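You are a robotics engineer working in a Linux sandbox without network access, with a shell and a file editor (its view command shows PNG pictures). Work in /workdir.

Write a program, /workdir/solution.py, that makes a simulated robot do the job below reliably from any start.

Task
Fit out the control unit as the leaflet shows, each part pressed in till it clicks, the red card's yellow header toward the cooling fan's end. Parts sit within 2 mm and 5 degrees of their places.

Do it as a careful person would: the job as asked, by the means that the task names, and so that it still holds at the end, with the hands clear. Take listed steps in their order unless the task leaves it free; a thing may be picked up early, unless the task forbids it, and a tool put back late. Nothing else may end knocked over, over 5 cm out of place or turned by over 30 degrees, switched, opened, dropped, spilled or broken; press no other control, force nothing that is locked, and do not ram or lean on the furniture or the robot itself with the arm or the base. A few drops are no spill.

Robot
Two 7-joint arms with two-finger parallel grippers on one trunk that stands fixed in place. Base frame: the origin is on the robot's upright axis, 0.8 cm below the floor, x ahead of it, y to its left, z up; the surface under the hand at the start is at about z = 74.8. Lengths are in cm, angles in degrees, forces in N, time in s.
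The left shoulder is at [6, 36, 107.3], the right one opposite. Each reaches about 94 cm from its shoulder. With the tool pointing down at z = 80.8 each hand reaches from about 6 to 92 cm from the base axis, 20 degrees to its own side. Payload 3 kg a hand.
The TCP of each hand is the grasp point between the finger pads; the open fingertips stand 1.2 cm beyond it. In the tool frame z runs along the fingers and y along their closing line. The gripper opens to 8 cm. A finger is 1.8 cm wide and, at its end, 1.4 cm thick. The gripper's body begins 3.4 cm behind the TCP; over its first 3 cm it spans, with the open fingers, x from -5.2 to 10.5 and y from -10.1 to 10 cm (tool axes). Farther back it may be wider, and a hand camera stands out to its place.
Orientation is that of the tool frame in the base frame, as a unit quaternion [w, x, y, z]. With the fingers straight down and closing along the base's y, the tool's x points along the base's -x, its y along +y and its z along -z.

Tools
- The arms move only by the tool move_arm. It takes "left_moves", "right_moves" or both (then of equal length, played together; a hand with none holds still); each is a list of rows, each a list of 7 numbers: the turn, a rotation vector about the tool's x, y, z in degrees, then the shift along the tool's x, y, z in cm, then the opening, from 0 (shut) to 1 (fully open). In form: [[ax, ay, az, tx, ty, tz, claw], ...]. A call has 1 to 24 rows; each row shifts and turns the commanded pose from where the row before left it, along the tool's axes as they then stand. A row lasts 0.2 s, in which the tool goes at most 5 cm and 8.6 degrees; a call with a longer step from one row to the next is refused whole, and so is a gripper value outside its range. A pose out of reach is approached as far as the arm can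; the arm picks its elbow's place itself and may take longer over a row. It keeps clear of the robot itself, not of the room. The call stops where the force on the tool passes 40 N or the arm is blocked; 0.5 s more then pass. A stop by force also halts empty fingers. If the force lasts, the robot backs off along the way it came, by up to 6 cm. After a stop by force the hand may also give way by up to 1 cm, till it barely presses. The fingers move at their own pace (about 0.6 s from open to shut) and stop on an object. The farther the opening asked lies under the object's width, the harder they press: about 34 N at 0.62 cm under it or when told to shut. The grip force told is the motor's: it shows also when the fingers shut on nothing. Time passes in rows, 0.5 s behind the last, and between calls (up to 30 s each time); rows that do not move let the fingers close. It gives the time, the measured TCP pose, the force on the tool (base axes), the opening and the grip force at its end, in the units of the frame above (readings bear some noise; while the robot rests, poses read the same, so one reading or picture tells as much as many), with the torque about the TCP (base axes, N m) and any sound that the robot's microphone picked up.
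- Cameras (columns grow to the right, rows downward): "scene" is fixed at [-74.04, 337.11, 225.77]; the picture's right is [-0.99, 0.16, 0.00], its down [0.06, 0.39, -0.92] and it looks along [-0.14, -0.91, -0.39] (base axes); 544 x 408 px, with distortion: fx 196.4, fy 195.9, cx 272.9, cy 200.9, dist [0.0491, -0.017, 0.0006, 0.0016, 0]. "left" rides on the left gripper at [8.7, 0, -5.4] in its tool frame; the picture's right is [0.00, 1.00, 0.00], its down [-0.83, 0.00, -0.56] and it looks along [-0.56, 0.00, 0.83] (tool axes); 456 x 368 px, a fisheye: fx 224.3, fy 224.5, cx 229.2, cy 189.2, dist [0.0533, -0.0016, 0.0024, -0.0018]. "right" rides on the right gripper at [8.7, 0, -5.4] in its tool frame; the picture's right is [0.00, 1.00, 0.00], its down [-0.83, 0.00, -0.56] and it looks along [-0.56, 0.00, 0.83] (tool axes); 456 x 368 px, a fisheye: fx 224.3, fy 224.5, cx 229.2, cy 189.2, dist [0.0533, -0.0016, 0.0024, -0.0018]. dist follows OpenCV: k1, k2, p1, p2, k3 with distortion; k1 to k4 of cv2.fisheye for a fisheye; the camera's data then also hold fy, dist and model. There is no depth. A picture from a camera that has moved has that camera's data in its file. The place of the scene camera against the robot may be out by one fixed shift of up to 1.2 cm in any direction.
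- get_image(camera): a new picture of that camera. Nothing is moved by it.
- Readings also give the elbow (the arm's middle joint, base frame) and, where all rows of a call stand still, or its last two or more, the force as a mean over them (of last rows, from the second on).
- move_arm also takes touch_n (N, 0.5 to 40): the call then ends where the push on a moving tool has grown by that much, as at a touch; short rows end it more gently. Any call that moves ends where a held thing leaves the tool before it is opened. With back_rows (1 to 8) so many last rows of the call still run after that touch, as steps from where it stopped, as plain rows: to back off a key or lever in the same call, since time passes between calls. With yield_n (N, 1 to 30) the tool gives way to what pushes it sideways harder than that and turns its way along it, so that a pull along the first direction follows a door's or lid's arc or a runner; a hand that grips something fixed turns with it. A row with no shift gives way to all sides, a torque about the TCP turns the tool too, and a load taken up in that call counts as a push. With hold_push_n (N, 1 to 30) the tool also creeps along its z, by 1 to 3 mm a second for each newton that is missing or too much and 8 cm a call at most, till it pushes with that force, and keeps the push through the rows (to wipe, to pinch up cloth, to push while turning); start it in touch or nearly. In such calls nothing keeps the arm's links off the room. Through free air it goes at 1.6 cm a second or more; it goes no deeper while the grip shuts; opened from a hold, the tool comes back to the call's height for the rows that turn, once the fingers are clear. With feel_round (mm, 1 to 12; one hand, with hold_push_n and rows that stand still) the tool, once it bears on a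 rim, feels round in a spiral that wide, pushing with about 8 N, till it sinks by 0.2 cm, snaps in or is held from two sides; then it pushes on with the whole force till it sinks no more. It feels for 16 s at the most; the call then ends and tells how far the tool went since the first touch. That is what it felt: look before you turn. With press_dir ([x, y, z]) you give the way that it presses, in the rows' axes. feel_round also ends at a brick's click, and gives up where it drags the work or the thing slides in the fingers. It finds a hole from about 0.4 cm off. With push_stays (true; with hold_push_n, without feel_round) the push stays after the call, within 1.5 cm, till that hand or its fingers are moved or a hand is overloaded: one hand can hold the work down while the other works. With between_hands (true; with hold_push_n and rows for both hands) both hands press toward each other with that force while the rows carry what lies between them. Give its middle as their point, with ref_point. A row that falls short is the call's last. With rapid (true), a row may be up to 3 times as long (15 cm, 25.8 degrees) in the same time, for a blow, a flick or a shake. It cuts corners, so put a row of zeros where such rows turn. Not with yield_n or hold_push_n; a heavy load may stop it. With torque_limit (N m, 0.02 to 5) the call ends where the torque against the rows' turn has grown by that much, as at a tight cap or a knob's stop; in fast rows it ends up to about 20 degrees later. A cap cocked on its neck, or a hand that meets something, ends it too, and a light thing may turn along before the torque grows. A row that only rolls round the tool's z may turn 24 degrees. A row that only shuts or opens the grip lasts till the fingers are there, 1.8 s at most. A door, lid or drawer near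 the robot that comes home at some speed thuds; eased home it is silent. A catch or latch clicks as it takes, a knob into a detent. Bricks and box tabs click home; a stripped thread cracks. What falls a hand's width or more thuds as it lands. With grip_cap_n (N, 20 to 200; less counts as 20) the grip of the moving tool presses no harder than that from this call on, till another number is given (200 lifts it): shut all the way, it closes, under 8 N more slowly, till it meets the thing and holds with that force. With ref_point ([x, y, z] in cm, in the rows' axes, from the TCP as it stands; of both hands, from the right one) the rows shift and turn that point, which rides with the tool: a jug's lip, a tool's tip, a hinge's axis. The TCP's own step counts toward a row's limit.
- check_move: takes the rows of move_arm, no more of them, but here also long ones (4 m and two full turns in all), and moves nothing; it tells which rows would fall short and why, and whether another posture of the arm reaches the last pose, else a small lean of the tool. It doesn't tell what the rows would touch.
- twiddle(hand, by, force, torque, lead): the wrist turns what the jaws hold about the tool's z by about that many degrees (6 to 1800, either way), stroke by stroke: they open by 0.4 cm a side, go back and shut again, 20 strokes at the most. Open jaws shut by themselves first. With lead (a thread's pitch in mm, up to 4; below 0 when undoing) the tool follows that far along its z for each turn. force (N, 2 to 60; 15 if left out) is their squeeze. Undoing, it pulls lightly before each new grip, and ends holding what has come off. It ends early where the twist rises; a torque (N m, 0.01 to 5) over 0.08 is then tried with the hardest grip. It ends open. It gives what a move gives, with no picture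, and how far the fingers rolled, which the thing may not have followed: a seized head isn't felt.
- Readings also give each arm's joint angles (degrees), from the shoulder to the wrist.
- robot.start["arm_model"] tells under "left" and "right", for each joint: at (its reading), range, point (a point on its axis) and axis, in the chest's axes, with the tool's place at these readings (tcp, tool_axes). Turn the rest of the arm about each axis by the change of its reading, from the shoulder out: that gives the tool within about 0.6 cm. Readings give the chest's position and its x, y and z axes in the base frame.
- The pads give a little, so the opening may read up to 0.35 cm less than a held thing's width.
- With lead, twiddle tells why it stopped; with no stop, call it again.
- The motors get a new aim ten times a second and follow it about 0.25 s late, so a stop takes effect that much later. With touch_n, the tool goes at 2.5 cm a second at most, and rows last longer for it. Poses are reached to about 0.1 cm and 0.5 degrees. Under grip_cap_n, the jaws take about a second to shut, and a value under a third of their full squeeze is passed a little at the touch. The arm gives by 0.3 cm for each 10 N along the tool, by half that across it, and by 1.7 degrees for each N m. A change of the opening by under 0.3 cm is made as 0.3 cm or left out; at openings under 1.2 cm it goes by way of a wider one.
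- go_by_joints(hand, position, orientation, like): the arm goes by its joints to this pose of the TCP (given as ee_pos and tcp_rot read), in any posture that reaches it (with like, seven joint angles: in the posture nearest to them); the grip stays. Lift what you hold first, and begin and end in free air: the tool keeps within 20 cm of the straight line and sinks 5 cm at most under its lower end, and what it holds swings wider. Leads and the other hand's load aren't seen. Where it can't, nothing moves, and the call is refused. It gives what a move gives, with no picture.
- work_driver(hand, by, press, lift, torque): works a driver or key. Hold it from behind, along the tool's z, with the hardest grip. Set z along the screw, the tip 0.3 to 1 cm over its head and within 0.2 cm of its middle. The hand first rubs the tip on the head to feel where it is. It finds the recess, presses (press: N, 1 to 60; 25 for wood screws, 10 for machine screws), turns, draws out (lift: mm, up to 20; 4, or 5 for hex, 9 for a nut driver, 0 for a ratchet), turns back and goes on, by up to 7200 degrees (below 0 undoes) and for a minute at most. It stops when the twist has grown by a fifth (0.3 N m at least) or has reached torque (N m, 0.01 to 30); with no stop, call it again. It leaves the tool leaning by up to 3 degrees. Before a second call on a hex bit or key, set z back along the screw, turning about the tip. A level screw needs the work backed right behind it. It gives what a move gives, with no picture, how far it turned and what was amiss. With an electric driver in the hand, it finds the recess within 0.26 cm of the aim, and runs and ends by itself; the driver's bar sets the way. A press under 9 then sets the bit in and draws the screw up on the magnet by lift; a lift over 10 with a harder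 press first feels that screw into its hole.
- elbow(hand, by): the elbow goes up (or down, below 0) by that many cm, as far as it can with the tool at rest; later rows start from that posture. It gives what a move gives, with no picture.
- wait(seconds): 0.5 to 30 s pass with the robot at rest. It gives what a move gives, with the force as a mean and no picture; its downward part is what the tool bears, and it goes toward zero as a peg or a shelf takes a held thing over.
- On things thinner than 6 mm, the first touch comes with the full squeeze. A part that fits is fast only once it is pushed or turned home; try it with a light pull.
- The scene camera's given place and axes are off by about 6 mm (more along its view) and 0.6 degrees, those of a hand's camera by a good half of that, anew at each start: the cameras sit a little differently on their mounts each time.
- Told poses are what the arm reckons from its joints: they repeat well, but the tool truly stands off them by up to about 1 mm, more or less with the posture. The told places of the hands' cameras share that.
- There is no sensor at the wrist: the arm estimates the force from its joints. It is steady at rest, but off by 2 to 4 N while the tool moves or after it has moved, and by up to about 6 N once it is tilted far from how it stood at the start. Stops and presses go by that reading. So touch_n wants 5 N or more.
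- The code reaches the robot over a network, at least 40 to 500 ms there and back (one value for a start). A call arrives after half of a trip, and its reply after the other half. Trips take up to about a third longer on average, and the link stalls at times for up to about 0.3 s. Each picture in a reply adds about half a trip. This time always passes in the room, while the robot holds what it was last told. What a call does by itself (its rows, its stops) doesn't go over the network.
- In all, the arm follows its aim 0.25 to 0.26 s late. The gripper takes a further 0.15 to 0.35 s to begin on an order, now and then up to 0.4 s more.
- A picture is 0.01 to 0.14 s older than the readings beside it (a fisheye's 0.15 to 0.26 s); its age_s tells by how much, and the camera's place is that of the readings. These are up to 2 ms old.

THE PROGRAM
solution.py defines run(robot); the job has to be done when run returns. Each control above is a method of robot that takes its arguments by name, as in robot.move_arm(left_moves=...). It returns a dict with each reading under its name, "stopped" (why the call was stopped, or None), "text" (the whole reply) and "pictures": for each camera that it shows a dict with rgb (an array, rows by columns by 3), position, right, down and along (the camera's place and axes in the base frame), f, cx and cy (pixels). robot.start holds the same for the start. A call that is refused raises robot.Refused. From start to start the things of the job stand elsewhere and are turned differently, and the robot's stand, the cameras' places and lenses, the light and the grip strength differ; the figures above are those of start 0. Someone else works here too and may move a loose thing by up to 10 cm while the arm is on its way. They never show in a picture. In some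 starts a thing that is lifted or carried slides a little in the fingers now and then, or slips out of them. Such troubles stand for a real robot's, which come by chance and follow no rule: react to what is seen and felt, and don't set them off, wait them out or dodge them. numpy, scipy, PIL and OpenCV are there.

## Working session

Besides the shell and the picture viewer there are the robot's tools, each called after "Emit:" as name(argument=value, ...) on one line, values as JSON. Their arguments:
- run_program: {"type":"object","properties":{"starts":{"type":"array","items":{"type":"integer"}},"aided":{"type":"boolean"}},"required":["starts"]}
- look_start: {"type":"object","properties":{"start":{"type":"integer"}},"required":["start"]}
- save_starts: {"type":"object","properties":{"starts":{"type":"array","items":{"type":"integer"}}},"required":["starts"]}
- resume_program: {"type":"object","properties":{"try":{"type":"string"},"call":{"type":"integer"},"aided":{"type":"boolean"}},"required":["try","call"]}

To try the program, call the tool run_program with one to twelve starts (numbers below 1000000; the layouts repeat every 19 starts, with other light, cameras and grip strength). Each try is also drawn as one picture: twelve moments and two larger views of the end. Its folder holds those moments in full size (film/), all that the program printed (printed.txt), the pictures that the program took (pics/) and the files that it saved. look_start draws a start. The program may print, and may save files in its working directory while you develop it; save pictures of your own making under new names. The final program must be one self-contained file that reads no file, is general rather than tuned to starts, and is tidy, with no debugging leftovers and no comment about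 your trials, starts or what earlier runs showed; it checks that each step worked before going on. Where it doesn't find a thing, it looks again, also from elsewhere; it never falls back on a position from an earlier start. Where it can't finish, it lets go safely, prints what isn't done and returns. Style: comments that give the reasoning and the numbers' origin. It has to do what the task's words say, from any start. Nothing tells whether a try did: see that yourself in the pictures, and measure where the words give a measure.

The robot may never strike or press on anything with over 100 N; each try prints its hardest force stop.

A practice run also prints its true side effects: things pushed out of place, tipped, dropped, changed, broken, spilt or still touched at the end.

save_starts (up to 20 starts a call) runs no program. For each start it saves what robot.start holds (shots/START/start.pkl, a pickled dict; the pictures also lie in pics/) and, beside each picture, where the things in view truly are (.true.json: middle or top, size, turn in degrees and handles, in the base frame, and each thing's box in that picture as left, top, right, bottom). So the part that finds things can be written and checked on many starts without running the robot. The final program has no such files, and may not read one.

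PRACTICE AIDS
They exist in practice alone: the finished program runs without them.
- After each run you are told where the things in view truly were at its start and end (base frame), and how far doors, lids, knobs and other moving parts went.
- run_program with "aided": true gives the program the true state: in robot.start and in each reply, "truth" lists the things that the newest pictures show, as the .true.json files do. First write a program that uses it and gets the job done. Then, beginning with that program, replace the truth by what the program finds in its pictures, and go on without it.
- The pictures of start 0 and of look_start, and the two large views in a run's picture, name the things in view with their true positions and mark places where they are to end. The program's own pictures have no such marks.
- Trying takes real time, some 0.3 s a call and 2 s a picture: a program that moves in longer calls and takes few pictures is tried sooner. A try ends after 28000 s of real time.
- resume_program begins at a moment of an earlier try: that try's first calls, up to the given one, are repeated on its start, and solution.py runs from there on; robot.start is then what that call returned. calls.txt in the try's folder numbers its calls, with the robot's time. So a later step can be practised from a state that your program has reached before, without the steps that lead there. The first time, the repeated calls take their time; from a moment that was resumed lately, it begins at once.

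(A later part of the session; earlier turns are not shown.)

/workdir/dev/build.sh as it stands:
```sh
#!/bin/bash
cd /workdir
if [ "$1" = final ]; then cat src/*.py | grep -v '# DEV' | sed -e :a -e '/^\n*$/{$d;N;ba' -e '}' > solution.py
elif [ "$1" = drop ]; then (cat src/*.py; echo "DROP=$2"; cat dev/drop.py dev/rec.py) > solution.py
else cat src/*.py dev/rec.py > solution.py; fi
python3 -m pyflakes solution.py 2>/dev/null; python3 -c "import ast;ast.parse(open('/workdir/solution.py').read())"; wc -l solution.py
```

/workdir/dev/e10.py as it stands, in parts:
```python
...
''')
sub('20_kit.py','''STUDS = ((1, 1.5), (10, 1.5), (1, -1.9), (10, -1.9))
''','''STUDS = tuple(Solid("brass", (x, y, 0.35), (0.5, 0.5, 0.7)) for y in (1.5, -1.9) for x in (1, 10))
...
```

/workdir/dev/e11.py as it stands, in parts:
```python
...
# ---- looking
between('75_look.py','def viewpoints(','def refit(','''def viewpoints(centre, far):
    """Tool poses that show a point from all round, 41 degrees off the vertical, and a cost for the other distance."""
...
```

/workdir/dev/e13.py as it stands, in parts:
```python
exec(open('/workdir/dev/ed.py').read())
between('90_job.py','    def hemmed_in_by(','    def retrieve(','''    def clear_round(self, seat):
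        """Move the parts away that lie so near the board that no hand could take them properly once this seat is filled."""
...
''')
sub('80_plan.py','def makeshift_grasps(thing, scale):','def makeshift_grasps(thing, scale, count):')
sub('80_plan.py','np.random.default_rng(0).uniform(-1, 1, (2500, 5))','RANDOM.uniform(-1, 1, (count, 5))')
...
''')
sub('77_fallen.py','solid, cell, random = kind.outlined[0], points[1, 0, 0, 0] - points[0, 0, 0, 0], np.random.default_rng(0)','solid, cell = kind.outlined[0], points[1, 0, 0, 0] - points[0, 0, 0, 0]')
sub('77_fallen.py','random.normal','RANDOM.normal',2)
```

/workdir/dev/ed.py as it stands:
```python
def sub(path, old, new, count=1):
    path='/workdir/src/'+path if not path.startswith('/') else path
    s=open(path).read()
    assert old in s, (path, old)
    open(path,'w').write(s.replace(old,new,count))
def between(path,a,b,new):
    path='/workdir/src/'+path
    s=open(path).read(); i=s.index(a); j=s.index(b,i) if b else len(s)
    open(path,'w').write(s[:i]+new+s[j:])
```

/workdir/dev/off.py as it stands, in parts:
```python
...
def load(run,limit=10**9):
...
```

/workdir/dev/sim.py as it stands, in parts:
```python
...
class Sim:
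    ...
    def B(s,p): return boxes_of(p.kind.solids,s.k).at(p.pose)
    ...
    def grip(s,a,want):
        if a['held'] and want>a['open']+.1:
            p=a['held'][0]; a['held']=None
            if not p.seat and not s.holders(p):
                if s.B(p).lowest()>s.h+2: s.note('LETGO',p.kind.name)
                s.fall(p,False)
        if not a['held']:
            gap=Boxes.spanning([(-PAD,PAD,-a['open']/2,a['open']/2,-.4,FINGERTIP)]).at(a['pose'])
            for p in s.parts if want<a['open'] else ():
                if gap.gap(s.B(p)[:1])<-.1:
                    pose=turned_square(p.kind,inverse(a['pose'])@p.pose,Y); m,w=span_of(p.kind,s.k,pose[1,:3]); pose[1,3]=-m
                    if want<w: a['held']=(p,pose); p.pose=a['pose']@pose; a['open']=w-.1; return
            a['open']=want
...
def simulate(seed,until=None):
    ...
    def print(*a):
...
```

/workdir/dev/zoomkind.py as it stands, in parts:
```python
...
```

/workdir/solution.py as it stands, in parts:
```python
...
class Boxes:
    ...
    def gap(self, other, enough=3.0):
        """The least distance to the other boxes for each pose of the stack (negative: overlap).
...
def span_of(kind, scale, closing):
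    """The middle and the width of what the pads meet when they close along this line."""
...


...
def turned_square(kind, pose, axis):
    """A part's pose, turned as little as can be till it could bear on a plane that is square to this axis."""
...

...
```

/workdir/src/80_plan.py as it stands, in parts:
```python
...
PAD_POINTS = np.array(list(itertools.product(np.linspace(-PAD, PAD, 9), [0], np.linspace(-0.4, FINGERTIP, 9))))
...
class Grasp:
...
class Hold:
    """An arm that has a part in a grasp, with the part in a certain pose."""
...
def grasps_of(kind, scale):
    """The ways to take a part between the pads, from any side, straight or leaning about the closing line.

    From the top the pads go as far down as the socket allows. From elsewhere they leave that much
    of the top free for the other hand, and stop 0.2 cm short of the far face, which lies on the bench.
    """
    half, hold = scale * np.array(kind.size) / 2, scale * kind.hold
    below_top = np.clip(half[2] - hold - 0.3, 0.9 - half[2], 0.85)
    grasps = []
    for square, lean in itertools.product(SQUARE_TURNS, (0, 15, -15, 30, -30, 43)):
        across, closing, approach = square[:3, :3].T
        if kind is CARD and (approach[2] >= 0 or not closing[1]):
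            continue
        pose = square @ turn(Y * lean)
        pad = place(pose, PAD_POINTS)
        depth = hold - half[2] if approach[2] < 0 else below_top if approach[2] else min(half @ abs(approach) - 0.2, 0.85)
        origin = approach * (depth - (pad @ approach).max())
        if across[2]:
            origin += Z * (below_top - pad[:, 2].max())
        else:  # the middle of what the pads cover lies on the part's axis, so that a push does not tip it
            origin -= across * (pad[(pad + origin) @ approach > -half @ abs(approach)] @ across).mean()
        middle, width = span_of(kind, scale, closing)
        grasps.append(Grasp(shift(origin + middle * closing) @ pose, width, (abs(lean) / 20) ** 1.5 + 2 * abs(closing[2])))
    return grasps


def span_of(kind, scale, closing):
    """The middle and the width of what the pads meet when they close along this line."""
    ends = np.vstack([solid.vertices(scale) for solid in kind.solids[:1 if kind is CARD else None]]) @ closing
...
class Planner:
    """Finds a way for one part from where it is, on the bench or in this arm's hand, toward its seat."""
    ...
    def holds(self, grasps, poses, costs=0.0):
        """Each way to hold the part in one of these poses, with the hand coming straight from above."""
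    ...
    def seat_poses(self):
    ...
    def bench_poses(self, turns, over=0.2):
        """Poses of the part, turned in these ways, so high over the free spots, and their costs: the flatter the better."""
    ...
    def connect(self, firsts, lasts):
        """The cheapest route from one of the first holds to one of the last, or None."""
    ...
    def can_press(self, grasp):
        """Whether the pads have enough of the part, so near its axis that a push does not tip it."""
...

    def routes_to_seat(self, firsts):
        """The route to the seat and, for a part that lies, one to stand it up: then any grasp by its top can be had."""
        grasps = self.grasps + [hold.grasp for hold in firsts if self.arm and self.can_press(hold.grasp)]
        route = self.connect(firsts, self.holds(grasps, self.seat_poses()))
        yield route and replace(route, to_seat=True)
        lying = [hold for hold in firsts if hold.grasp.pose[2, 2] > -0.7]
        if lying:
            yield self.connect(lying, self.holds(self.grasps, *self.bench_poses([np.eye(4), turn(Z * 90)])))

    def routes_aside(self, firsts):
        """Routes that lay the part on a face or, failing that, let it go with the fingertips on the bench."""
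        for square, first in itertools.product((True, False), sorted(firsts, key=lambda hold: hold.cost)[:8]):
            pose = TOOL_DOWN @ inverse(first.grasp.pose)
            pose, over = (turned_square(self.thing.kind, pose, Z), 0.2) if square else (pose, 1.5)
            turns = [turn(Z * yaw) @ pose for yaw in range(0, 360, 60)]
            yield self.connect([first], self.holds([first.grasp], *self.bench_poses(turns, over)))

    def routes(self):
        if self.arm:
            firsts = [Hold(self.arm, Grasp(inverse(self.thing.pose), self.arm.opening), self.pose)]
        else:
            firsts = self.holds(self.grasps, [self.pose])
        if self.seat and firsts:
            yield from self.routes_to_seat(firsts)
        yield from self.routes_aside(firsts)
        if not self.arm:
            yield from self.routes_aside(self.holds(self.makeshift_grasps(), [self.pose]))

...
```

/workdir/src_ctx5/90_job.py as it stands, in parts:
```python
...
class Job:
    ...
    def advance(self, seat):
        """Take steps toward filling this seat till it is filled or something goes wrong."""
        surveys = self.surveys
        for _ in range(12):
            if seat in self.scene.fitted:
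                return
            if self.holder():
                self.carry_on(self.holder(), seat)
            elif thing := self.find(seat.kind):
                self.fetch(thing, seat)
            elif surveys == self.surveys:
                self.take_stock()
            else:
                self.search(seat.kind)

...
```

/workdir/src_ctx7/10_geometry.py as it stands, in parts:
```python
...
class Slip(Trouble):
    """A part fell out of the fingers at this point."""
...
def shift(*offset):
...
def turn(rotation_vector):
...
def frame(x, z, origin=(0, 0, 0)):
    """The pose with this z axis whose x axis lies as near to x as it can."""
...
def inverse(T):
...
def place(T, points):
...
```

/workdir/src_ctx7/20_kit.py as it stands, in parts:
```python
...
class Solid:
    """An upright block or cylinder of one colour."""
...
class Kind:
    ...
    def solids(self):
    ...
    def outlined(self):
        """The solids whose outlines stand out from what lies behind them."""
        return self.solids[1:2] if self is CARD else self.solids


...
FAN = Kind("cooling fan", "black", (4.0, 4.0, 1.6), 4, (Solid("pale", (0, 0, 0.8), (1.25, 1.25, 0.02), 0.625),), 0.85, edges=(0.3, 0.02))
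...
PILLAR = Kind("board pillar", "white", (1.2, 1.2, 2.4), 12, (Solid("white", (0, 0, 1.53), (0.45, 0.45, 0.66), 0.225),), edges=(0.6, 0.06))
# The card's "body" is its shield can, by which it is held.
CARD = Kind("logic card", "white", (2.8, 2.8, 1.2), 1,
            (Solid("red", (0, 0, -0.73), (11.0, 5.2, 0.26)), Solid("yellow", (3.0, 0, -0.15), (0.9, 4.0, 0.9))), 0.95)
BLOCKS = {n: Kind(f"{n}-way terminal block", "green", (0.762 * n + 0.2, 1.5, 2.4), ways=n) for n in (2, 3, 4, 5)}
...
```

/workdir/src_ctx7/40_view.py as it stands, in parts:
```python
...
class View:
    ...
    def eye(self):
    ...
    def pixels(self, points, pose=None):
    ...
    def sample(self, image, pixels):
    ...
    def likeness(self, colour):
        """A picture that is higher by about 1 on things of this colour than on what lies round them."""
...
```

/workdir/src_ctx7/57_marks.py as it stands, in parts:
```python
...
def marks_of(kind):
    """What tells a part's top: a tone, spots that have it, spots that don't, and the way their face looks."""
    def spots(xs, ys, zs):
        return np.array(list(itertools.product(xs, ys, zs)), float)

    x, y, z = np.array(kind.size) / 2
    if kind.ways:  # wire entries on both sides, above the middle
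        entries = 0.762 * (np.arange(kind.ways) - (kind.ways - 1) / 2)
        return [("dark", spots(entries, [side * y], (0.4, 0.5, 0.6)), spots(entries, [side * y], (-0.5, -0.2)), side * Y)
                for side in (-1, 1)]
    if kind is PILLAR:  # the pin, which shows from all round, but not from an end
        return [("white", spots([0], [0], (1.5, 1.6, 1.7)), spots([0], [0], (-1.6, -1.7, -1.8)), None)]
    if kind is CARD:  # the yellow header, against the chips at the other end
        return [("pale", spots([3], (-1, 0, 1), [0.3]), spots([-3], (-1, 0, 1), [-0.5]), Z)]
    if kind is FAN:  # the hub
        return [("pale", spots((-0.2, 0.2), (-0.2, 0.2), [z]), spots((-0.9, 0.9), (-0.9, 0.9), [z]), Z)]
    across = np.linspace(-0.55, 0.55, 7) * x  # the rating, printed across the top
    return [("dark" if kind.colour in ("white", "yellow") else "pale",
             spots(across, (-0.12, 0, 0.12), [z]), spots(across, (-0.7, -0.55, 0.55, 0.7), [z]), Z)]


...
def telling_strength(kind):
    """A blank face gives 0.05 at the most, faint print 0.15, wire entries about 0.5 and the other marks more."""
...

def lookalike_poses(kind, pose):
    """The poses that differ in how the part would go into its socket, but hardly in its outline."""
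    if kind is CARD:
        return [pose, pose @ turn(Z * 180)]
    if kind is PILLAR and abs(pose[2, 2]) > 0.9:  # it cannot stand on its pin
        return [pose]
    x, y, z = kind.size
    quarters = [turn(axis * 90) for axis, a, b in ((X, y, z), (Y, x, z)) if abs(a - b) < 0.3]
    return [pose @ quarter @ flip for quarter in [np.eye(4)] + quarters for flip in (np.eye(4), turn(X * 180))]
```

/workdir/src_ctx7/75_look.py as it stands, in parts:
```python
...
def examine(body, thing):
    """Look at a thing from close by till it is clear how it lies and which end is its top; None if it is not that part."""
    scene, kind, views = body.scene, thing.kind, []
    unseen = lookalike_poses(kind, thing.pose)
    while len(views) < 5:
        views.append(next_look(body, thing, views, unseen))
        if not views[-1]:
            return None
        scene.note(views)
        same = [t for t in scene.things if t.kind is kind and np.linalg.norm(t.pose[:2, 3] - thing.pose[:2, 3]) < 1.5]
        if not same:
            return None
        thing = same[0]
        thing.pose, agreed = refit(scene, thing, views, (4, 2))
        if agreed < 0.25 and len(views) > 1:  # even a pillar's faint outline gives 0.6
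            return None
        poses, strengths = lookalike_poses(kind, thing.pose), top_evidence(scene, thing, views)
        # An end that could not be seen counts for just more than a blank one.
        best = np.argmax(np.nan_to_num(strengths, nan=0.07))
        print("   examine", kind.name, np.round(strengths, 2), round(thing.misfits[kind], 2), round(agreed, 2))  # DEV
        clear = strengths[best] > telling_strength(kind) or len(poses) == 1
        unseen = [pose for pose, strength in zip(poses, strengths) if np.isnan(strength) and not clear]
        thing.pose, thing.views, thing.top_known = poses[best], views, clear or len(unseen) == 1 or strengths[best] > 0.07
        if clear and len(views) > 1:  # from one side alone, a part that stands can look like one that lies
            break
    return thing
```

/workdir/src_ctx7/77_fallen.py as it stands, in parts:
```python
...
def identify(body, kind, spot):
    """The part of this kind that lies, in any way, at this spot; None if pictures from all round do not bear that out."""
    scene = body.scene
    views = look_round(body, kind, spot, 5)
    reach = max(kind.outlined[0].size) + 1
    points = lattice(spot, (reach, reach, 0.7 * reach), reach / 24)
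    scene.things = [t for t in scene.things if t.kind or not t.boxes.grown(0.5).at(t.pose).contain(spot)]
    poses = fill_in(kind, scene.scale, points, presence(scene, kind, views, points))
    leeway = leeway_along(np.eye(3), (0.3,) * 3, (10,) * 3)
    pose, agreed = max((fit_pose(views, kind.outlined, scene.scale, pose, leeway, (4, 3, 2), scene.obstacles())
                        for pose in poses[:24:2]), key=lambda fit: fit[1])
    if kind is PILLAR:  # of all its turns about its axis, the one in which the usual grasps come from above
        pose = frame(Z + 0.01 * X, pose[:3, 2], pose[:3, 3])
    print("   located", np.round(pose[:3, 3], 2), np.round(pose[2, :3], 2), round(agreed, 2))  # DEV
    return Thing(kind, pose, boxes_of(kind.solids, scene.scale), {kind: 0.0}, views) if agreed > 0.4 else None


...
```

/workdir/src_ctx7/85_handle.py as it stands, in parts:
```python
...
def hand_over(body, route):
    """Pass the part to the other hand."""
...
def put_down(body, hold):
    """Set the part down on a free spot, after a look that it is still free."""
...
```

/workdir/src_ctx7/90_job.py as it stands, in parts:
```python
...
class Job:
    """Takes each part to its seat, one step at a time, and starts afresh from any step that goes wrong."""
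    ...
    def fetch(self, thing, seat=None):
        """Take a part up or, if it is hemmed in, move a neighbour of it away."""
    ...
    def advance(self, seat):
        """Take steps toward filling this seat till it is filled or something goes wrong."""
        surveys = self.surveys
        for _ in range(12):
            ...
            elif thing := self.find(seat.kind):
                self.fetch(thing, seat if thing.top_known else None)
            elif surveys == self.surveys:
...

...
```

View /workdir/view/a.png

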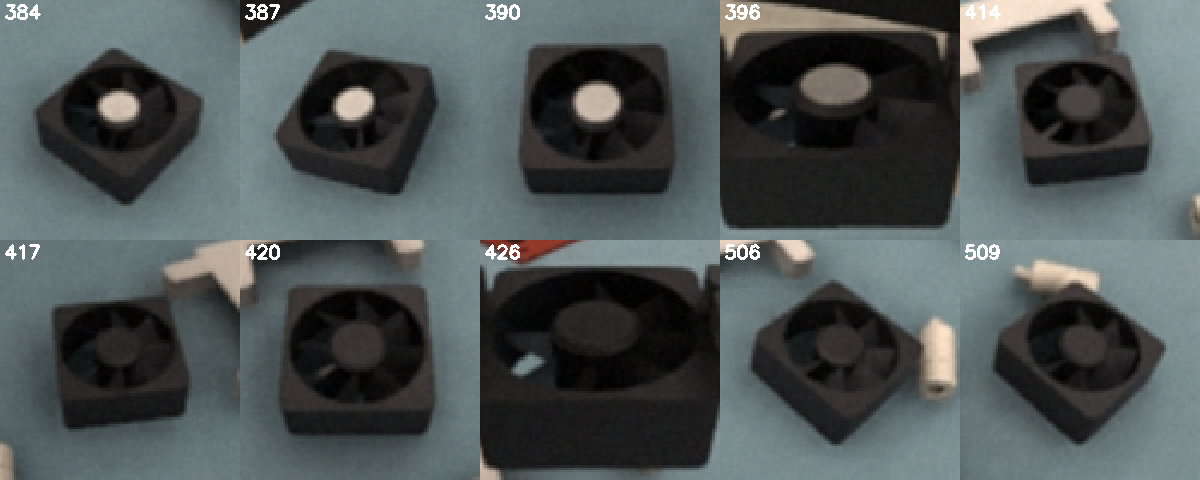

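```bash
cd /workdir && python3 - <<'E'
exec(open('dev/ed.py').read())
sub('57_marks.py','''    if kind is FAN:  # the hub
        return [("pale", spots((-0.2, 0.2), (-0.2, 0.2), [z]), spots((-0.9, 0.9), (-0.9, 0.9), [z]), Z)]''','''    if kind is FAN:  # the hub, against the frame's corners; underneath it is as black as they are
        return [("pale", spots((-0.2, 0.2), (-0.2, 0.2), [z]), spots((-1.55, 1.55), (-1.55, 1.55), [z]), Z)]''')
E
cat dev/state.py; cat dev/rec.py; cat dev/drop.py; sed -n 150,200p dev/sim.py
```

```text
exec(open('/workdir/dev/pics.py').read().split("if __name__")[0])
def state_at(run,idx):
    """Body+scene at the last get_image <= idx"""
    rs=records(run); start=next(rs)[2]; last=None; reply=start
    for i,(n,k,r) in enumerate(rs,1):
        if i>idx: break
        if isinstance(r,str): continue
        if n=='get_image': last=i
        else: reply=r
    v=list(dev_views(run,[last]))[0]
    body=Body(FakeRobot(start),v.scene); body.link.reply=reply
    for a in body.arms:
        a.aim=a.pose; a.claw=a.opening/8
        if a.side==v.arm.side: a.load=v.arm.load; a.mount=v.arm.mount; a.palette=v.arm.palette; arm=a
    return body,arm,v
# DEV: record all calls
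import pickle as _pk, time as _tm, builtins as _bi, traceback as _tb
_log=open('log.txt','w'); _state={'shown':0}
def print(*a,**k):
    n=_state['rec']._n if 'rec' in _state else 0
    _bi.print(f'[{n}]',*a,file=_log,flush=True)
    if str(a[0]).startswith(('FAILED','Not fitted','All parts','cpu','CRASH')): _bi.print(f'[{n}]',*a)
class _Rec:
    def __init__(s,r):
        s._r=r; s.start=r.start; s.Refused=r.Refused; s._k=0; s._f=open('rec.pkl','wb'); s._n=0; _state['rec']=s; s._put(('start',{},r.start))
    def _put(s,x):
        if s._f.tell()>35e6: s._f.close(); s._k+=1; s._f=open(f'rec{s._k}.pkl','wb')
        _pk.dump(x,s._f); s._f.flush()
    def __getattr__(s,n):
        def f(**k):
            s._n+=1
            try: out=getattr(s._r,n)(**k)
            except s._r.Refused as e:
                s._put((n,k,str(e))); print('REFUSED',n,str(e)[:200]); raise
            keep=out
            if n=='get_image' and 'job' in _state:
                j=_state['job']; sc=j.scene; a=[a for a in j.body.arms if a.side==k['camera']][0]
                pics={c:dict(p,rgb=cv2.imencode('.png',np.asarray(p['rgb'],np.uint8))[1].tobytes()) for c,p in out['pictures'].items()}
                keep=dict(out,pictures=pics,dev=dict(mount=np.array(a.mount),palette=a.palette,board=sc.board,scale=sc.scale,fitted=[SEATS.index(x) for x in sc.fitted],
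                    load=a.load and (KINDS.index(a.load.kind),a.load.pose),things=[(t.kind and KINDS.index(t.kind),t.pose,t.boxes.halves) for t in sc.things],
                    outline=sc.outline,clutter=(sc.clutter.poses,sc.clutter.halves)))
            s._put((n,k,keep))
            if out.get('heard') and out['heard']!='snap': print('HEARD',out['heard'])
            if out.get('stopped') and not k.get('touch_n') and not k.get('hold_push_n'): print('STOP',out['stopped'][:90])
            return out
        return f
_init=Job.__init__
def _hook(self,robot):
    _init(self,robot); _state['job']=self
Job.__init__=_hook
_run=run
def run(robot):
    t=_tm.process_time()
    try: _run(_Rec(robot))
    except Exception: print('CRASH',_tb.format_exc()[-900:])
    print('cpu',round(_tm.process_time()-t),'time',_state['job'].body.link.reply['time'])
# DEV: let parts go on purpose over and round the board, to practise getting them back
_dropped=set(); _insert=insert
def insert(body,hold,seat):
    sc,arm=body.scene,hold.arm
    rng=np.random.default_rng(int(abs(sc.scale)*1e6)%100000+SEATS.index(seat))
    if seat not in _dropped and rng.random()<DROP:
        _dropped.add(seat)
        for _ in range(20):
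            goal=body.hover(arm.boxes(),shift(*rng.normal(0,3.5,2),0)@hold.tool)
            if np.isfinite(arm.kinematics.solve(goal[None])[1][0]): break
        trace=arm.trace
        def opening(poses,step=4.8,**o):
            rows=[row for a,b in zip([arm.aim,*poses],poses) for row in arm.rows(a,b,step)]
            if len(rows)<5: return trace(poses,step,**o)
            del arm.trace
            arm.claw=min((arm.opening+1.5)/8,1)
            for row in rows[-int(rng.integers(2,6)):]: row[6]=arm.claw
            for i in range(0,len(rows),24): arm.link.call('move_arm',**{arm.side+'_moves':rows[i:i+24]})
            arm.aim=arm.pose; lost,arm.load=arm.load,None
            print('DROP',lost.kind.name,np.round(arm.pose[:3,3],1))
            raise Slip(lost.kind,place(arm.pose,lost.pose[:3,3]))
        arm.trace=opening
        try: body.travel(arm,goal)
        finally: arm.__dict__.pop('trace',None)
    _insert(body,hold,seat)
            A,Bb=np.float32(-half-o)/d,np.float32(half-o)/d; lo=np.minimum(A,Bb); t0,t1=lo.max(2),np.maximum(A,Bb).min(2); ax=lo.argmax(2); side=np.zeros(t0.shape,bool)
            if solid.radius>=solid.size[0]/2-.01:
                aa=(d[...,:2]**2).sum(2); bb=d[...,:2]@o[:2]; D=bb*bb-aa*(o[:2]@o[:2]-half[0]**2); sq=np.sqrt(np.maximum(D,0)); c0=(-bb-sq)/aa; side=c0>=t0-1e-4; t0=np.maximum(t0,c0); t1=np.where(D>0,np.minimum(t1,(-bb+sq)/aa),-1)
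            hit=(t0<t1)&(t0>0)&(t0<depth[y0:y1,x0:x1]+1e-3); P=o+d[hit]*t0[hit][:,None]; N=np.eye(3)[ax[hit]]*-np.sign(d[hit]); N[side[hit]]=unit(P[side[hit]]*(1,1,0))
            col=np.tile(np.float32(COL[solid.colour]),(len(P),1))
            if paint: paint(P/k,N,col)
            up=N@T[2,:3]; im[y0:y1,x0:x1][hit]=col*(.72+.28*up+.06*(N@T[0,:3]))[:,None]; depth[y0:y1,x0:x1][hit]=t0[hit]
        def pictures(P,N,col):
            cell=np.floor(P[:,1:]/1.1).astype(int); inside=(abs((P[:,1]+21)%21-10.5)<6)&(abs((P[:,2]+15)%10-5.5)<3.3)&(N[:,0]<0); names=['circuit board']*6+['socket','socket','orange','blue','green','yellow','red']
            col[:]*=1.1; col[inside]=np.array([COL[n] for n in names])[((cell[:,0]*7+cell[:,1]*cell[:,0]*3+cell[:,1])%13)[inside]]
        draw(Solid('white',(.15,0,15),(.3,42,30)),s.leaf,1,pictures)
        for T in s.spools: draw(Solid('red',(0,0,3),(6,6,6),3),T,1); draw(Solid('black',(0,0,6.5),(7,7,1),3.5),T,1)
        def rim(P,N,col): col[(abs(P[:,0])>14.5)|(abs(P[:,1])>9)]=COL['white']
        draw(CHASSIS,s.board,s.k,rim)
        for x in (*SOCKETS,*CAPACITORS,*STUDS): draw(x,s.board,s.k)
        for x in REST: draw(x,s.rest,s.k)
        for p in s.parts:
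            def marks(P,N,col,kind=p.kind):
                if kind.ways: col[(abs(N[:,1])>.5)&(abs(P[:,2]-.5)<.25)&(abs((P[:,0]/.762+(kind.ways-1)/2+.5)%1-.5)<.3)&(abs(P[:,0])<.381*kind.ways)]=30
                elif kind not in (FAN,CARD,PILLAR):
                    m=(N[:,2]>.5)&(abs(P[:,1])<.2)&(abs(P[:,0])<.33*kind.size[0]); col[m]=.55*col[m]+.45*(20 if kind.colour in('white','yellow') else 235)
            for i,x in enumerate(p.kind.solids): draw(x.shrunk(.25*x.bevel+.15*x.radius*(p.kind is FAN and not i)),p.pose,s.k,None if i else marks)
        for b in s.arms.values():
            H=hand_boxes(b['open'])
            for i in range(8 if b is a else 11): draw(Solid('black' if i in(0,3,8,9) else 'white',H.poses[i,:3,3],2*H.halves[i]-.1),b['pose'],1)
        im=cv2.GaussianBlur(np.float32(im*a['cast']*a['ring'][...,None]),(0,0),.9)+s.rng.standard_normal(im.shape,np.float32)*1.5
        pic=dict(START['pictures'][camera],rgb=np.clip(im,0,255).astype(np.uint8),position=told[:3,3],right=told[:3,0],down=told[:3,1],along=told[:3,2]); s.pics[s.n]=pic['rgb']
        return dict(pictures={camera:pic})
def simulate(seed,until=None):
    global print,RANDOM,sim,job
    RANDOM=np.random.default_rng(0); log=open(f'/workdir/sim/{seed}.txt','w'); msgs=[]
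    def print(*a):
        builtins.print(f'[{sim.n}]',*a,file=log,flush=True)
        if str(a[0]).startswith('Looking again'): msgs.append(a[0][15:-1])
        if until and sim.n>=until: raise KeyboardInterrupt
    sim=Sim(seed,seed%1000>=500,(0,.3)[seed//1000%2]); t=time.time(); init=Job.__init__
    def hook(self,robot):
        global job
        init(self,robot); job=self
    Job.__init__=hook
    try: run(sim)
    except KeyboardInterrupt: print=builtins.print; return
    except Exception: print('CRASH',traceback.format_exc()); msgs.append('CRASH')
    finally: Job.__init__=init
    print=builtins.print; left=[p for p in sim.parts if not p.seat]
    import collections
    print(seed,'ok' if not left else f'FAIL {len(left)}',sim.n,f'{time.time()-t:.0f}s',*sim.events,'|',dict(collections.Counter(msgs)) or '',flush=True)
if 'sim.py' in sys.argv[0]:
    for seed in sys.argv[1:]: simulate(int(seed))
```

```bash
cd /workdir && python3 - <<'E'
exec(open('dev/ed.py').read())
sub('57_marks.py','''def lookalike_poses(kind, pose):''','''def card_on_right_face(pose, scale, views):
    """The card's outline is the same from both faces. It lies face down if the pictures show red in place of its can."""
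    can = place(pose, [scale * CARD.size[2] / 2 * Z])
    face_down = np.median([view.sample(view.likeness("warm"), view.pixels(can)) for view in views]) > 0.6
    return pose @ shift(2 * scale * np.array(PLATE.middle)) @ turn(X * 180) if face_down else pose


def lookalike_poses(kind, pose):''')
sub('20_kit.py','''# The card's "body" is its shield can, by which it is held.
CARD = Kind("logic card", "white", (2.8, 2.8, 1.2), 1,
            (Solid("red", (0, 0, -0.73), (11.0, 5.2, 0.26)), Solid("yellow", (3.0, 0, -0.15), (0.9, 4.0, 0.9))), 0.95)''','''# The card's "body" is its shield can, by which it is held.
PLATE = Solid("red", (0, 0, -0.73), (11.0, 5.2, 0.26))
CARD = Kind("logic card", "white", (2.8, 2.8, 1.2), 1, (PLATE, Solid("yellow", (3.0, 0, -0.15), (0.9, 4.0, 0.9))), 0.95)''')
sub('20_kit.py',"return self.solids[1:2] if self is CARD else self.solids","return (PLATE,) if self is CARD else self.solids")
sub('75_look.py','''        # An end that could not be seen counts for just more than a blank one.
        best = np.argmax(np.nan_to_num(strengths, nan=0.07))''','''        best = np.argmax(np.nan_to_num(strengths, nan=faint))''')
sub('75_look.py','''    unseen = lookalike_poses(kind, thing.pose)
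''','''    unseen = lookalike_poses(kind, thing.pose)
    faint = 0.6 * telling_strength(kind)  # what an end that cannot be seen counts for: just more than a blank one
''')
sub('75_look.py','''strengths[best] > 0.07
        if clear and len(views) > 1:  # from one side alone, a part that stands can look like one that lies
            break
''','''strengths[best] > faint
        if clear and len(views) > 1:  # from one side alone, a part that stands can look like one that lies
            return thing
    if kind is CARD:
        thing.pose, thing.top_known = card_on_right_face(thing.pose, scene.scale, views), False
''')
sub('77_fallen.py','''        pose = frame(Z + 0.01 * X, pose[:3, 2], pose[:3, 3])
''','''        pose = frame(Z + 0.01 * X, pose[:3, 2], pose[:3, 3])
    if kind is CARD:
        pose = card_on_right_face(pose, scene.scale, views)
''')
sub('80_plan.py','''(abs(lean) / 20) ** 1.5 + 2 * abs(closing[2])))
    return grasps''','''(abs(lean) / 20) ** 1.5 + 2 * abs(closing[2])))
    if kind is CARD:  # face down, it is taken by its edges, beside where the other hand's fingers will go
        grasps += [Grasp(shift(x * X + scale * np.array(PLATE.middle)) @ turn(Z * yaw) @ turn(Y * lean) @ shift(-PAD_POINTS.mean(0)),
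                         scale * PLATE.size[1], abs(lean) / 20)
                   for x, yaw, lean in itertools.product((-2.6, 2.6), (0, 180), (0, 15, -15, 30, -30))]
    return grasps''')
between('80_plan.py','    def routes_to_seat(self, firsts):','    def routes_aside','''    def route_to_seat(self, firsts):
        grasps = self.grasps + [hold.grasp for hold in firsts if self.arm and self.can_press(hold.grasp)]
        route = self.connect(firsts, self.holds(grasps, self.seat_poses()))
        return route and replace(route, to_seat=True)

    def route_upright(self, firsts):
        """A route that stands a lying part up: then any grasp by its top can be had."""
        lying = [hold for hold in firsts if hold.grasp.pose[2, 2] > -0.7]
        return lying and self.connect(lying, self.holds(self.grasps, *self.bench_poses([np.eye(4), turn(Z * 90)])))

''')
sub('80_plan.py','''        if self.seat and firsts:
            yield from self.routes_to_seat(firsts)
''','''        if self.seat and firsts and self.thing.top_known:
            yield self.route_to_seat(firsts)
        if self.seat and (self.thing.top_known or self.thing.kind is CARD):  # the card has to lie face up to show its header
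            yield self.route_upright(firsts)
''')
sub('90_job.py','self.fetch(thing, seat if thing.top_known else None)','self.fetch(thing, seat)')
E
cat > dev/flip.py <<'E'
# DEV: only some seats; each listed kind is first laid down on purpose in an odd way
SEATS=tuple(s for s in SEATS if s.kind in ONLY)
_flipped=set(); _carry=Job.carry_on
def carry_on(self,arm,seat=None):
    kind=arm.load.kind
    if kind not in FLIP or kind in _flipped: return _carry(self,arm,seat)
    p=Planner(self.body,arm.load,None,arm); firsts=[Hold(arm,Grasp(inverse(arm.load.pose),arm.opening),p.pose)]
    turns=[turn(Z*a)@FLIP[kind] for a in (0,90,180,270)]
    route=p.connect(firsts,p.holds([firsts[0].grasp],*p.bench_poses(turns))) or p.connect(firsts,p.holds(p.grasps,*p.bench_poses(turns)))
    if route.meeting is not None: return hand_over(self.body,route)
    put_down(self.body,route.last)
    if not arm.load:
        _flipped.add(kind); print('FLIPPED',kind.name); t=self.scene.things.pop(); raise Slip(kind,t.pose[:3,3])
Job.carry_on=carry_on
E
cat > dev/t63.py <<'E'
import sys; A=sys.argv[1:]; sys.argv=['x']
exec(open('/workdir/dev/sim.py').read())
ONLY=(FAN,PILLAR,CARD); FLIP={FAN:turn(X*180),CARD:turn(X*180)}
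exec(open('/workdir/dev/flip.py').read())
for s in A: _flipped.clear(); simulate(int(s)); FLIP[FAN]=turn(X*90)
E
cat dev/off.py | head -30; timeout 550 python3 dev/t63.py 1 2; grep -vE "spot|board 0|touch|press" sim/1.txt | grep -v pillar | cut -c1-100 | head -70
```

```text
"""offline helpers: load src modules, replay recorded pictures as Views"""
import glob, pickle, sys, time, json, os
for _f in sorted(glob.glob('/workdir/src/*.py')): exec(compile(open(_f).read(),_f,'exec'))
np.set_printoptions(precision=2,suppress=True,linewidth=170)
def records(run):
    for k in ['']+list(range(1,99)):
        if not os.path.exists(f'/workdir/runs/{run}/rec{k}.pkl'): return
        f=open(f'/workdir/runs/{run}/rec{k}.pkl','rb')
        while True:
            try: x=pickle.load(f)
            except (EOFError,pickle.UnpicklingError): break
            yield x
_View_init=View.__init__
def _vi(self,picture,arm):
    if isinstance(picture['rgb'],bytes): picture=dict(picture,rgb=cv2.imdecode(np.frombuffer(picture['rgb'],np.uint8),1))
    _View_init(self,picture,arm)
View.__init__=_vi
class FakeRobot:
    class Refused(Exception): pass
    def __init__(s,start): s.start=start
def load(run,limit=10**9):
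    rs=records(run); start=next(rs)[2]; link=Link(FakeRobot(start)); arms={h:Arm(link,h) for h in('left','right')}; views=[]; truth={}
    for i,(n,k,r) in enumerate(rs):
        if isinstance(r,str): continue
        for t in r.get('truth',[]): truth[(t['name'],tuple(t['centre']))]=t
        if n=='get_image':
            v=View(r['pictures'][k['camera']],arms[k['camera']]); v.index=i+1; views.append(v)
            if len(views)>=limit: break
        elif n!='check_move': link.reply=r
    return link,arms,views,list(truth.values())
1 FAIL 1 413 69s COLLISION COLLISION | {'the right hand could not take the logic card over': 10}
2 FAIL 6 75 12s | {'CRASH': 1}
[64]    examine cooling fan [1.35  nan] 0.23 0.98
[67]    examine cooling fan [1.34  nan] 0.27 0.99
[70]    pick left 0.92 [0.01 0.01 0.   0.   0.   0.2 ] 0.0
[76]    load left 0.88 0.88 [ 0.02  0.   -0.03] [ 0.   2.6 -0. ]
[90]    load right 0.89 0.89 [ 0.02  0.   -0.08] [ 0.1  3.7 -0. ]
[94] FLIPPED cooling fan
[94] Looking for it: the cooling fan slipped out of the fingers.
[111]    examine cooling fan [ 0. nan] 0.18 0.68
[114]    examine cooling fan [ 0. nan] 0.24 0.7
[117]    examine cooling fan [ 0. nan] 0.26 0.71
[122]    examine cooling fan [ 0. nan] 0.24 0.73
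[126]    examine cooling fan [-0. nan] 0.21 0.75
[130]    pick left 0.92 [ 0.   -0.01  0.   -0.   -0.    0.48] 0.0
[136]    load left 0.9 0.9 [ 0.04 -0.   -0.06] [-0.   2.9  0. ]
[136]    route left right True 1.1 201.6
[144]    route right right True 1.1 219.4
[147]    load right 0.67 0.67 [ 0.04  0.   -0.06] [0.  1.4 0. ]
[153] The cooling fan is in.
[163]    pick left 0.88 [ 0.    0.01  0.   -0.36  0.    0.  ] 0.0
[169]    load left 0.6 0.6 [ 0.  0. -0.] [ 0.  -0.1 -0. ]
[169]    route left right True 0.0 253.0
[177]    route right right True 0.0 270.6
[180]    load right 1.0 1.0 [ 0.01 -0.   -0.01] [ 0.   0.1 -0. ]
[195]    pick right 0.79 [ 0.    0.01  0.    0.1  -0.   -0.  ] 0.3
[201]    load right 0.6 0.6 [ 0. -0.  0.] [ 0.  -0.1 -0. ]
[201]    route right left True 0.0 304.9
[209]    route left left True 0.0 322.9
[212]    load left 1.0 1.0 [-0.    0.01  0.  ] [ 0.1 -0.1 -0. ]
[227]    pick left 0.8 [-0.   -0.04  0.02 -0.37  0.    0.  ] 4.0
[233]    load left 0.65 1.0 [-0.5  -0.03  0.3 ] [ 0.  -0.2 -0. ]
[233]    route left left False 1.3 355.0
[236]    load left 0.93 0.93 [ 0.06 -0.   -0.01] [ 0.   0.2 -0. ]
[252]    pick left 0.79 [ 0.    0.02  0.02  0.17 -0.   -0.  ] 0.0
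[258]    load left 0.6 0.6 [-0.  0.  0.] [-0.  0. -0.]
[258]    route left right True 0.0 396.2
[266]    route right right True 0.0 412.4
[269]    load right 0.66 0.66 [ 0.01 -0.   -0.01] [ 0.   0.1 -0. ]
[284]    pick right 0.83 [ 0.    0.14  0.25 -0.32  0.    0.  ] 0.0
[290]    load right 0.3 0.3 [-0.04 -0.   -0.06] [0. 0. 0.]
[290]    route right left True 0.0 443.3
[298]    route left left True 0.0 459.3
[301]    load left 0.67 0.67 [-0.05  0.    0.  ] [-0.  -0.7 -0. ]
[310]    examine logic card [ 0.46 -0.4 ] 1.08 0.92
[313]    examine logic card [-0.41  0.46] 0.88 0.96
[316]    pick left 0.97 [ 0.   -0.   -0.01 -0.04 -0.18  0.  ] 0.0
[320] SIM COLLISION load left_moves [73.61 54.58 78.89]
[321] SIM COLLISION load left_moves [73.61 54.58 78.99]
[324]    load left 1.0 1.0 [-0.    0.    0.01] [ 0.  -0.1  0. ]
[329]    close_on 0.0 5.58
[332] Looking again: the right hand could not take the logic card over.
[337]    close_on 0.0 5.58
[340] Looking again: the right hand could not take the logic card over.
[345]    close_on 0.0 5.58
[348] Looking again: the right hand could not take the logic card over.
[353]    close_on 0.0 5.58
[356] Looking again: the right hand could not take the logic card over.
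[361]    close_on 0.0 5.58
[364] Looking again: the right hand could not take the logic card over.
[369]    close_on 0.0 5.58
[372] Looking again: the right hand could not take the logic card over.
[377]    close_on 0.0 5.58
[380] Looking again: the right hand could not take the logic card over.
[385]    close_on 0.0 5.58
[388] Looking again: the right hand could not take the logic card over.
[393]    close_on 0.0 5.58
[396] Looking again: the right hand could not take the logic card over.
[401]    close_on 0.0 5.58
[404] Looking again: the right hand could not take the logic card over.
[409]    close_on 0.0 5.58
[412] At the end: the right hand could not take the logic card over.
```

```bash
cd /workdir && tail -5 sim/2.txt; python3 - <<'E'
exec(open('dev/ed.py').read())
sub('/workdir/dev/sim.py','''                if gap.gap(s.B(p)[:1])<-.1:
                    pose=turned_square(p.kind,inverse(a['pose'])@p.pose,Y); m,w=span_of(p.kind,s.k,pose[1,:3]); pose[1,3]=-m
''','''                plate=p.kind is CARD and gap.gap(s.B(p)[1:2])<-.1
                if plate or gap.gap(s.B(p)[:1])<-.1:
                    pose=turned_square(p.kind,inverse(a['pose'])@p.pose,Y); m,w=span_of(p.kind,s.k,pose[1,:3]); pose[1,3]=-m
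                    if plate: w=5.2*s.k
''')
sub('/workdir/dev/flip.py',"    if route.meeting is not None:","    if not route: print('no flip'); _flipped.add(kind); return\n    if route.meeting is not None:")
sub('/workdir/dev/build.sh','''else cat src''','''elif [ "$1" = flip ]; then (cat src/*.py; echo "$2"; cat dev/flip.py dev/rec.py) > solution.py
else cat src''')
E
dev/build.sh flip "ONLY=(FAN,PILLAR,CARD); FLIP={FAN:turn(X*180),CARD:turn(X*180)}"; timeout 550 python3 dev/t63.py 1 3;  grep -vE "spot|board 0|touch|press" sim/1.txt | cut -c1-100 | tail -22
```

```text
    self.carry_on(self.holder(), seat)
    ~~~~~~~~~~~~~^^^^^^^^^^^^^^^^^^^^^
  File "<string>", line 10, in carry_on
AttributeError: 'NoneType' object has no attribute 'meeting'

2268 solution.py
1 ok 419 62s COLLISION COLLISION | 
3 ok 384 64s | 
[336]    load right 1.0 1.0 [ 0.   -0.    0.01] [-0.   0.1  0. ]
[340] FLIPPED logic card
[340] Looking for it: the logic card slipped out of the fingers.
[355]    examine logic card [-0. -0.] 0.26 1.0
[358]    examine logic card [-0.  0.] 0.39 1.0
[361]    examine logic card [-0. -0.] 0.41 1.0
[364]    examine logic card [-0.  0.] 0.4 1.0
[367]    examine logic card [-0.  0.] 0.36 1.0
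[371]    pick left 1.0 [ 0.    0.   -0.   -0.02 -0.08  0.  ] 0.0
[377]    load left 1.0 1.0 [0. 0. 0.] [-0. -0. -0.]
[377]    route left right False 1.7 570.5
[385]    route right right False 1.3 590.7
[388]    load right 0.99 0.99 [ 0. -0. -0.] [-0.  0. -0.]
[395]    examine logic card [-0.32  0.45] 0.37 1.0
[398]    examine logic card [ 0.45 -0.39] 0.36 0.99
[403]    pick left 1.0 [ 0.    0.   -0.01  0.01 -0.12  0.  ] 0.0
[409]    load left 0.99 0.99 [-0.    0.    0.01] [-0.  -0.1  0. ]
[409]    route left left True 0.0 630.4
[412]    load left 1.0 1.0 [-0.  0.  0.] [ 0.  0. -0.]
[412]    board 1.0 [ 0.   -0.    0.    0.    0.    0.02]
[418] The logic card is in.
[419] All parts are fitted.
```

Emit:
run_program(starts=[76,79])

```text
start 76: the program ran to its end; ended at 884 s after 417 calls; force stops 0; side effects: none; picture: runs/024_start76/film.png
truly, at the start (base frame, cm): control chassis middle [64.1, 9.9, 77.0], turned 80.0 degrees; plug-in relay middle [62.1, 43.4, 75.9], turned 145.0 degrees; plug-in relay middle [43.1, 30.1, 75.9], turned -9.0 degrees; plug-in relay middle [78.7, 33.2, 75.9], turned 25.0 degrees; cartridge fuse middle [58.2, 33.8, 75.4], turned -115.0 degrees; cartridge fuse middle [62.2, 56.1, 75.4], turned 70.0 degrees; cartridge fuse middle [45.7, 19.9, 75.4], turned 153.0 degrees; three-way terminal block middle [67.8, 33.1, 75.6], turned 45.0 degrees; five-way terminal block middle [46.3, 42.1, 75.6], turned -135.0 degrees; two-way terminal block middle [69.1, 39.6, 75.6], turned -149.0 degrees; four-way terminal block middle [73.9, 46.5, 75.6], turned -107.0 degrees; encoder module middle [69.0, -32.9, 75.6], turned 10.0 degrees; cooling fan middle [46.2, -20.8, 75.6], turned 120.0 degrees; board pillar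 middle [48.2, 48.2, 75.4], turned 45.0 degrees; board pillar middle [65.2, -16.9, 75.4], turned -136.0 degrees; board pillar middle [73.8, -12.8, 75.4], turned -83.0 degrees
truly, at the end (base frame, cm): control chassis middle [64.1, 9.9, 77.0], turned 80.0 degrees; plug-in relay middle [62.1, 43.4, 75.9], turned 145.0 degrees; plug-in relay middle [43.1, 30.1, 75.9], turned -9.0 degrees; plug-in relay middle [78.7, 33.2, 75.9], turned 25.0 degrees; cartridge fuse middle [58.2, 33.8, 75.4], turned -115.0 degrees; cartridge fuse middle [62.2, 56.1, 75.4], turned 70.0 degrees; cartridge fuse middle [45.7, 19.9, 75.4], turned 153.0 degrees; three-way terminal block middle [67.8, 33.1, 75.6], turned 45.0 degrees; five-way terminal block middle [46.3, 42.1, 75.6], turned -135.0 degrees; two-way terminal block middle [69.1, 39.6, 75.6], turned -149.0 degrees; four-way terminal block middle [73.9, 46.5, 75.6], turned -107.0 degrees; encoder module middle [69.0, -32.9, 75.6], turned 10.0 degrees; cooling fan middle [59.5, 21.5, 79.5], turned -100.0 degrees; board pillar middle [62.7, 11.2, 78.2], turned -40.0 degrees; board pillar middle [67.9, 20.1, 78.2], turned -40.0 degrees; board pillar middle [66.3, 10.6, 78.2], turned -39.0 degrees
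[417] All parts are fitted.
[417] cpu 52 time 883.5

start 79: the program ran to its end; ended at 1027 s after 488 calls; force stops 0; side effects: none; picture: runs/024_start79/film.png
truly, at the start (base frame, cm): control chassis middle [61.8, 11.8, 75.2], turned -88.0 degrees; plug-in relay middle [64.8, 42.8, 74.2], turned 145.0 degrees; plug-in relay middle [50.4, 43.7, 74.2], turned 62.0 degrees; plug-in relay middle [45.2, 29.4, 74.2], turned -127.0 degrees; cartridge fuse middle [68.9, 32.4, 73.7], turned -76.0 degrees; cartridge fuse middle [63.6, 52.7, 73.7], turned 91.0 degrees; cartridge fuse middle [57.9, 32.8, 73.7], turned -169.0 degrees; three-way terminal block middle [46.1, 35.3, 73.9], turned -27.0 degrees; five-way terminal block middle [74.3, 32.5, 73.9], turned 58.0 degrees; two-way terminal block middle [41.6, 6.6, 73.9], turned -69.0 degrees; four-way terminal block middle [71.2, 56.6, 73.9], turned -22.0 degrees; encoder module middle [74.5, -13.3, 73.9], turned -67.0 degrees; cooling fan middle [88.2, -17.1, 73.9], turned -130.0 degrees; board pillar middle [43.0, 11.1, 73.8], turned -28.0 degrees; board pillar middle [66.1, -10.4, 73.8], turned 175.0 degrees; board pillar middle [76.5, -1.9, 73.8], turned 128.0 degrees
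truly, at the end (base frame, cm): control chassis middle [61.8, 11.8, 75.2], turned -88.0 degrees; plug-in relay middle [64.8, 42.8, 74.2], turned 145.0 degrees; plug-in relay middle [50.4, 43.7, 74.2], turned 62.0 degrees; plug-in relay middle [45.2, 29.4, 74.2], turned -127.0 degrees; cartridge fuse middle [68.9, 32.4, 73.7], turned -76.0 degrees; cartridge fuse middle [63.6, 52.7, 73.7], turned 91.0 degrees; cartridge fuse middle [57.9, 32.8, 73.7], turned -169.0 degrees; three-way terminal block middle [46.1, 35.3, 73.9], turned -27.0 degrees; five-way terminal block middle [74.3, 32.5, 73.9], turned 58.0 degrees; two-way terminal block middle [41.6, 6.6, 73.9], turned -69.0 degrees; four-way terminal block middle [71.2, 56.6, 73.9], turned -22.0 degrees; encoder module middle [74.5, -13.3, 73.9], turned -67.0 degrees; cooling fan middle [68.1, 2.1, 77.5], turned -178.0 degrees; board pillar middle [63.6, 1.9, 76.3], turned -178.0 degrees; board pillar middle [63.3, 10.9, 76.3], turned 152.0 degrees; board pillar middle [60.3, 1.8, 76.3], turned 95.0 degrees
[488] All parts are fitted.
[488] cpu 65 time 1027.0
```

```bash
cd /workdir; for s in 76 79; do grep -E "fan|card|again|flip" runs/024_start$s/log.txt | cut -c1-70 | tr '\n' '|'; echo; done; python3 dev/zoomkind.py 024_start76 CARD 90 $(grep "examine logic" runs/024_start76/log.txt | sed 's/\[\([0-9]*\)\].*/\1/' | head -10)
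```

```text
[67]    examine cooling fan [ 1. nan] 0.39 0.99|[70]    examine cooling fan [1.02  nan] 0.43 1.0|[98] FLIPPED cooling fan|[98] Looking for it: the cooling fan slipped out of the fingers.|[116]    examine cooling fan [-0.04   nan] 0.4 0.86|[119]    examine cooling fan [-0.03   nan] 0.45 0.86|[122]    examine cooling fan [-0.02   nan] 0.48 0.86|[126]    examine cooling fan [-0.02   nan] 0.49 0.85|[130]    examine cooling fan [-0.02   nan] 0.44 0.85|[157] The cooling fan is in.|[298]    examine logic card [1.04 0.08] 0.5 0.99|[301]    examine logic card [-0.32  1.04] 0.58 0.94|[325] FLIPPED logic card|[325] Looking for it: the logic card slipped out of the fingers.|[345]    examine logic card [-0.05  0.05] 0.48 1.0|[348]    examine logic card [ 0.03 -0.04] 0.58 0.97|[351]    examine logic card [-0.02  0.03] 0.57 0.87|[356]    examine logic card [-0.02  0.03] 0.64 0.88|[360]    examine logic card [-0.02  0.03] 0.57 0.93|[395]    examine logic card [-0.78  1.05] 0.48 0.96|[398]    examine logic card [-0.49  1.05] 0.58 0.97|[416] The logic card is in.|
[66]    examine cooling fan [ 1. nan] 0.41 0.97|[69]    examine cooling fan [1.04  nan] 0.39 0.98|[95] FLIPPED cooling fan|[95] Looking for it: the cooling fan slipped out of the fingers.|[111]    examine cooling fan [ 0. nan] 0.37 0.91|[114]    examine cooling fan [-0. nan] 0.41 0.88|[117]    examine cooling fan [-0.01   nan] 0.44 0.86|[123]    examine cooling fan [-0.01   nan] 0.44 0.86|[126]    examine cooling fan [-0.01   nan] 0.41 0.85|[154] The cooling fan is in.|[168] Looking again: the fingers missed the board pillar.|[308] Looking again: the board pillar is no longer where it was.|[366]    examine logic card [ 1.01 -0.36] 0.42 0.96|[369]    examine logic card [ 1.02 -0.38] 0.57 0.92|[401] FLIPPED logic card|[401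] Looking for it: the logic card slipped out of the fingers.|[418]    examine logic card [-0.02 -0.01] 0.49 1.0|[421]    examine logic card [ 0.02 -0.05] 0.52 0.99|[425]    examine logic card [ 0.01 -0.03] 0.51 0.96|[429]    examine logic card [-0.   -0.02] 0.51 0.9|[432]    examine logic card [-0.01 -0.  ] 0.5 0.92|[462]    examine logic card [0.29 0.94] 0.51 0.99|[465]    examine logic card [ 1.   -0.04] 0.56 0.99|[484] The logic card is in.|
298 [39.4 -0.1 75.7]
301 [39.4 -0.3 75.4]
345 [45.   6.  77.2]
348 [44.9  5.9 77.1]
351 [44.9  6.  77.2]
356 [44.9  6.1 77.2]
360 [44.9  6.1 77.2]
395 [44.8  9.  75.7]
398 [44.9  8.9 75.6]
```

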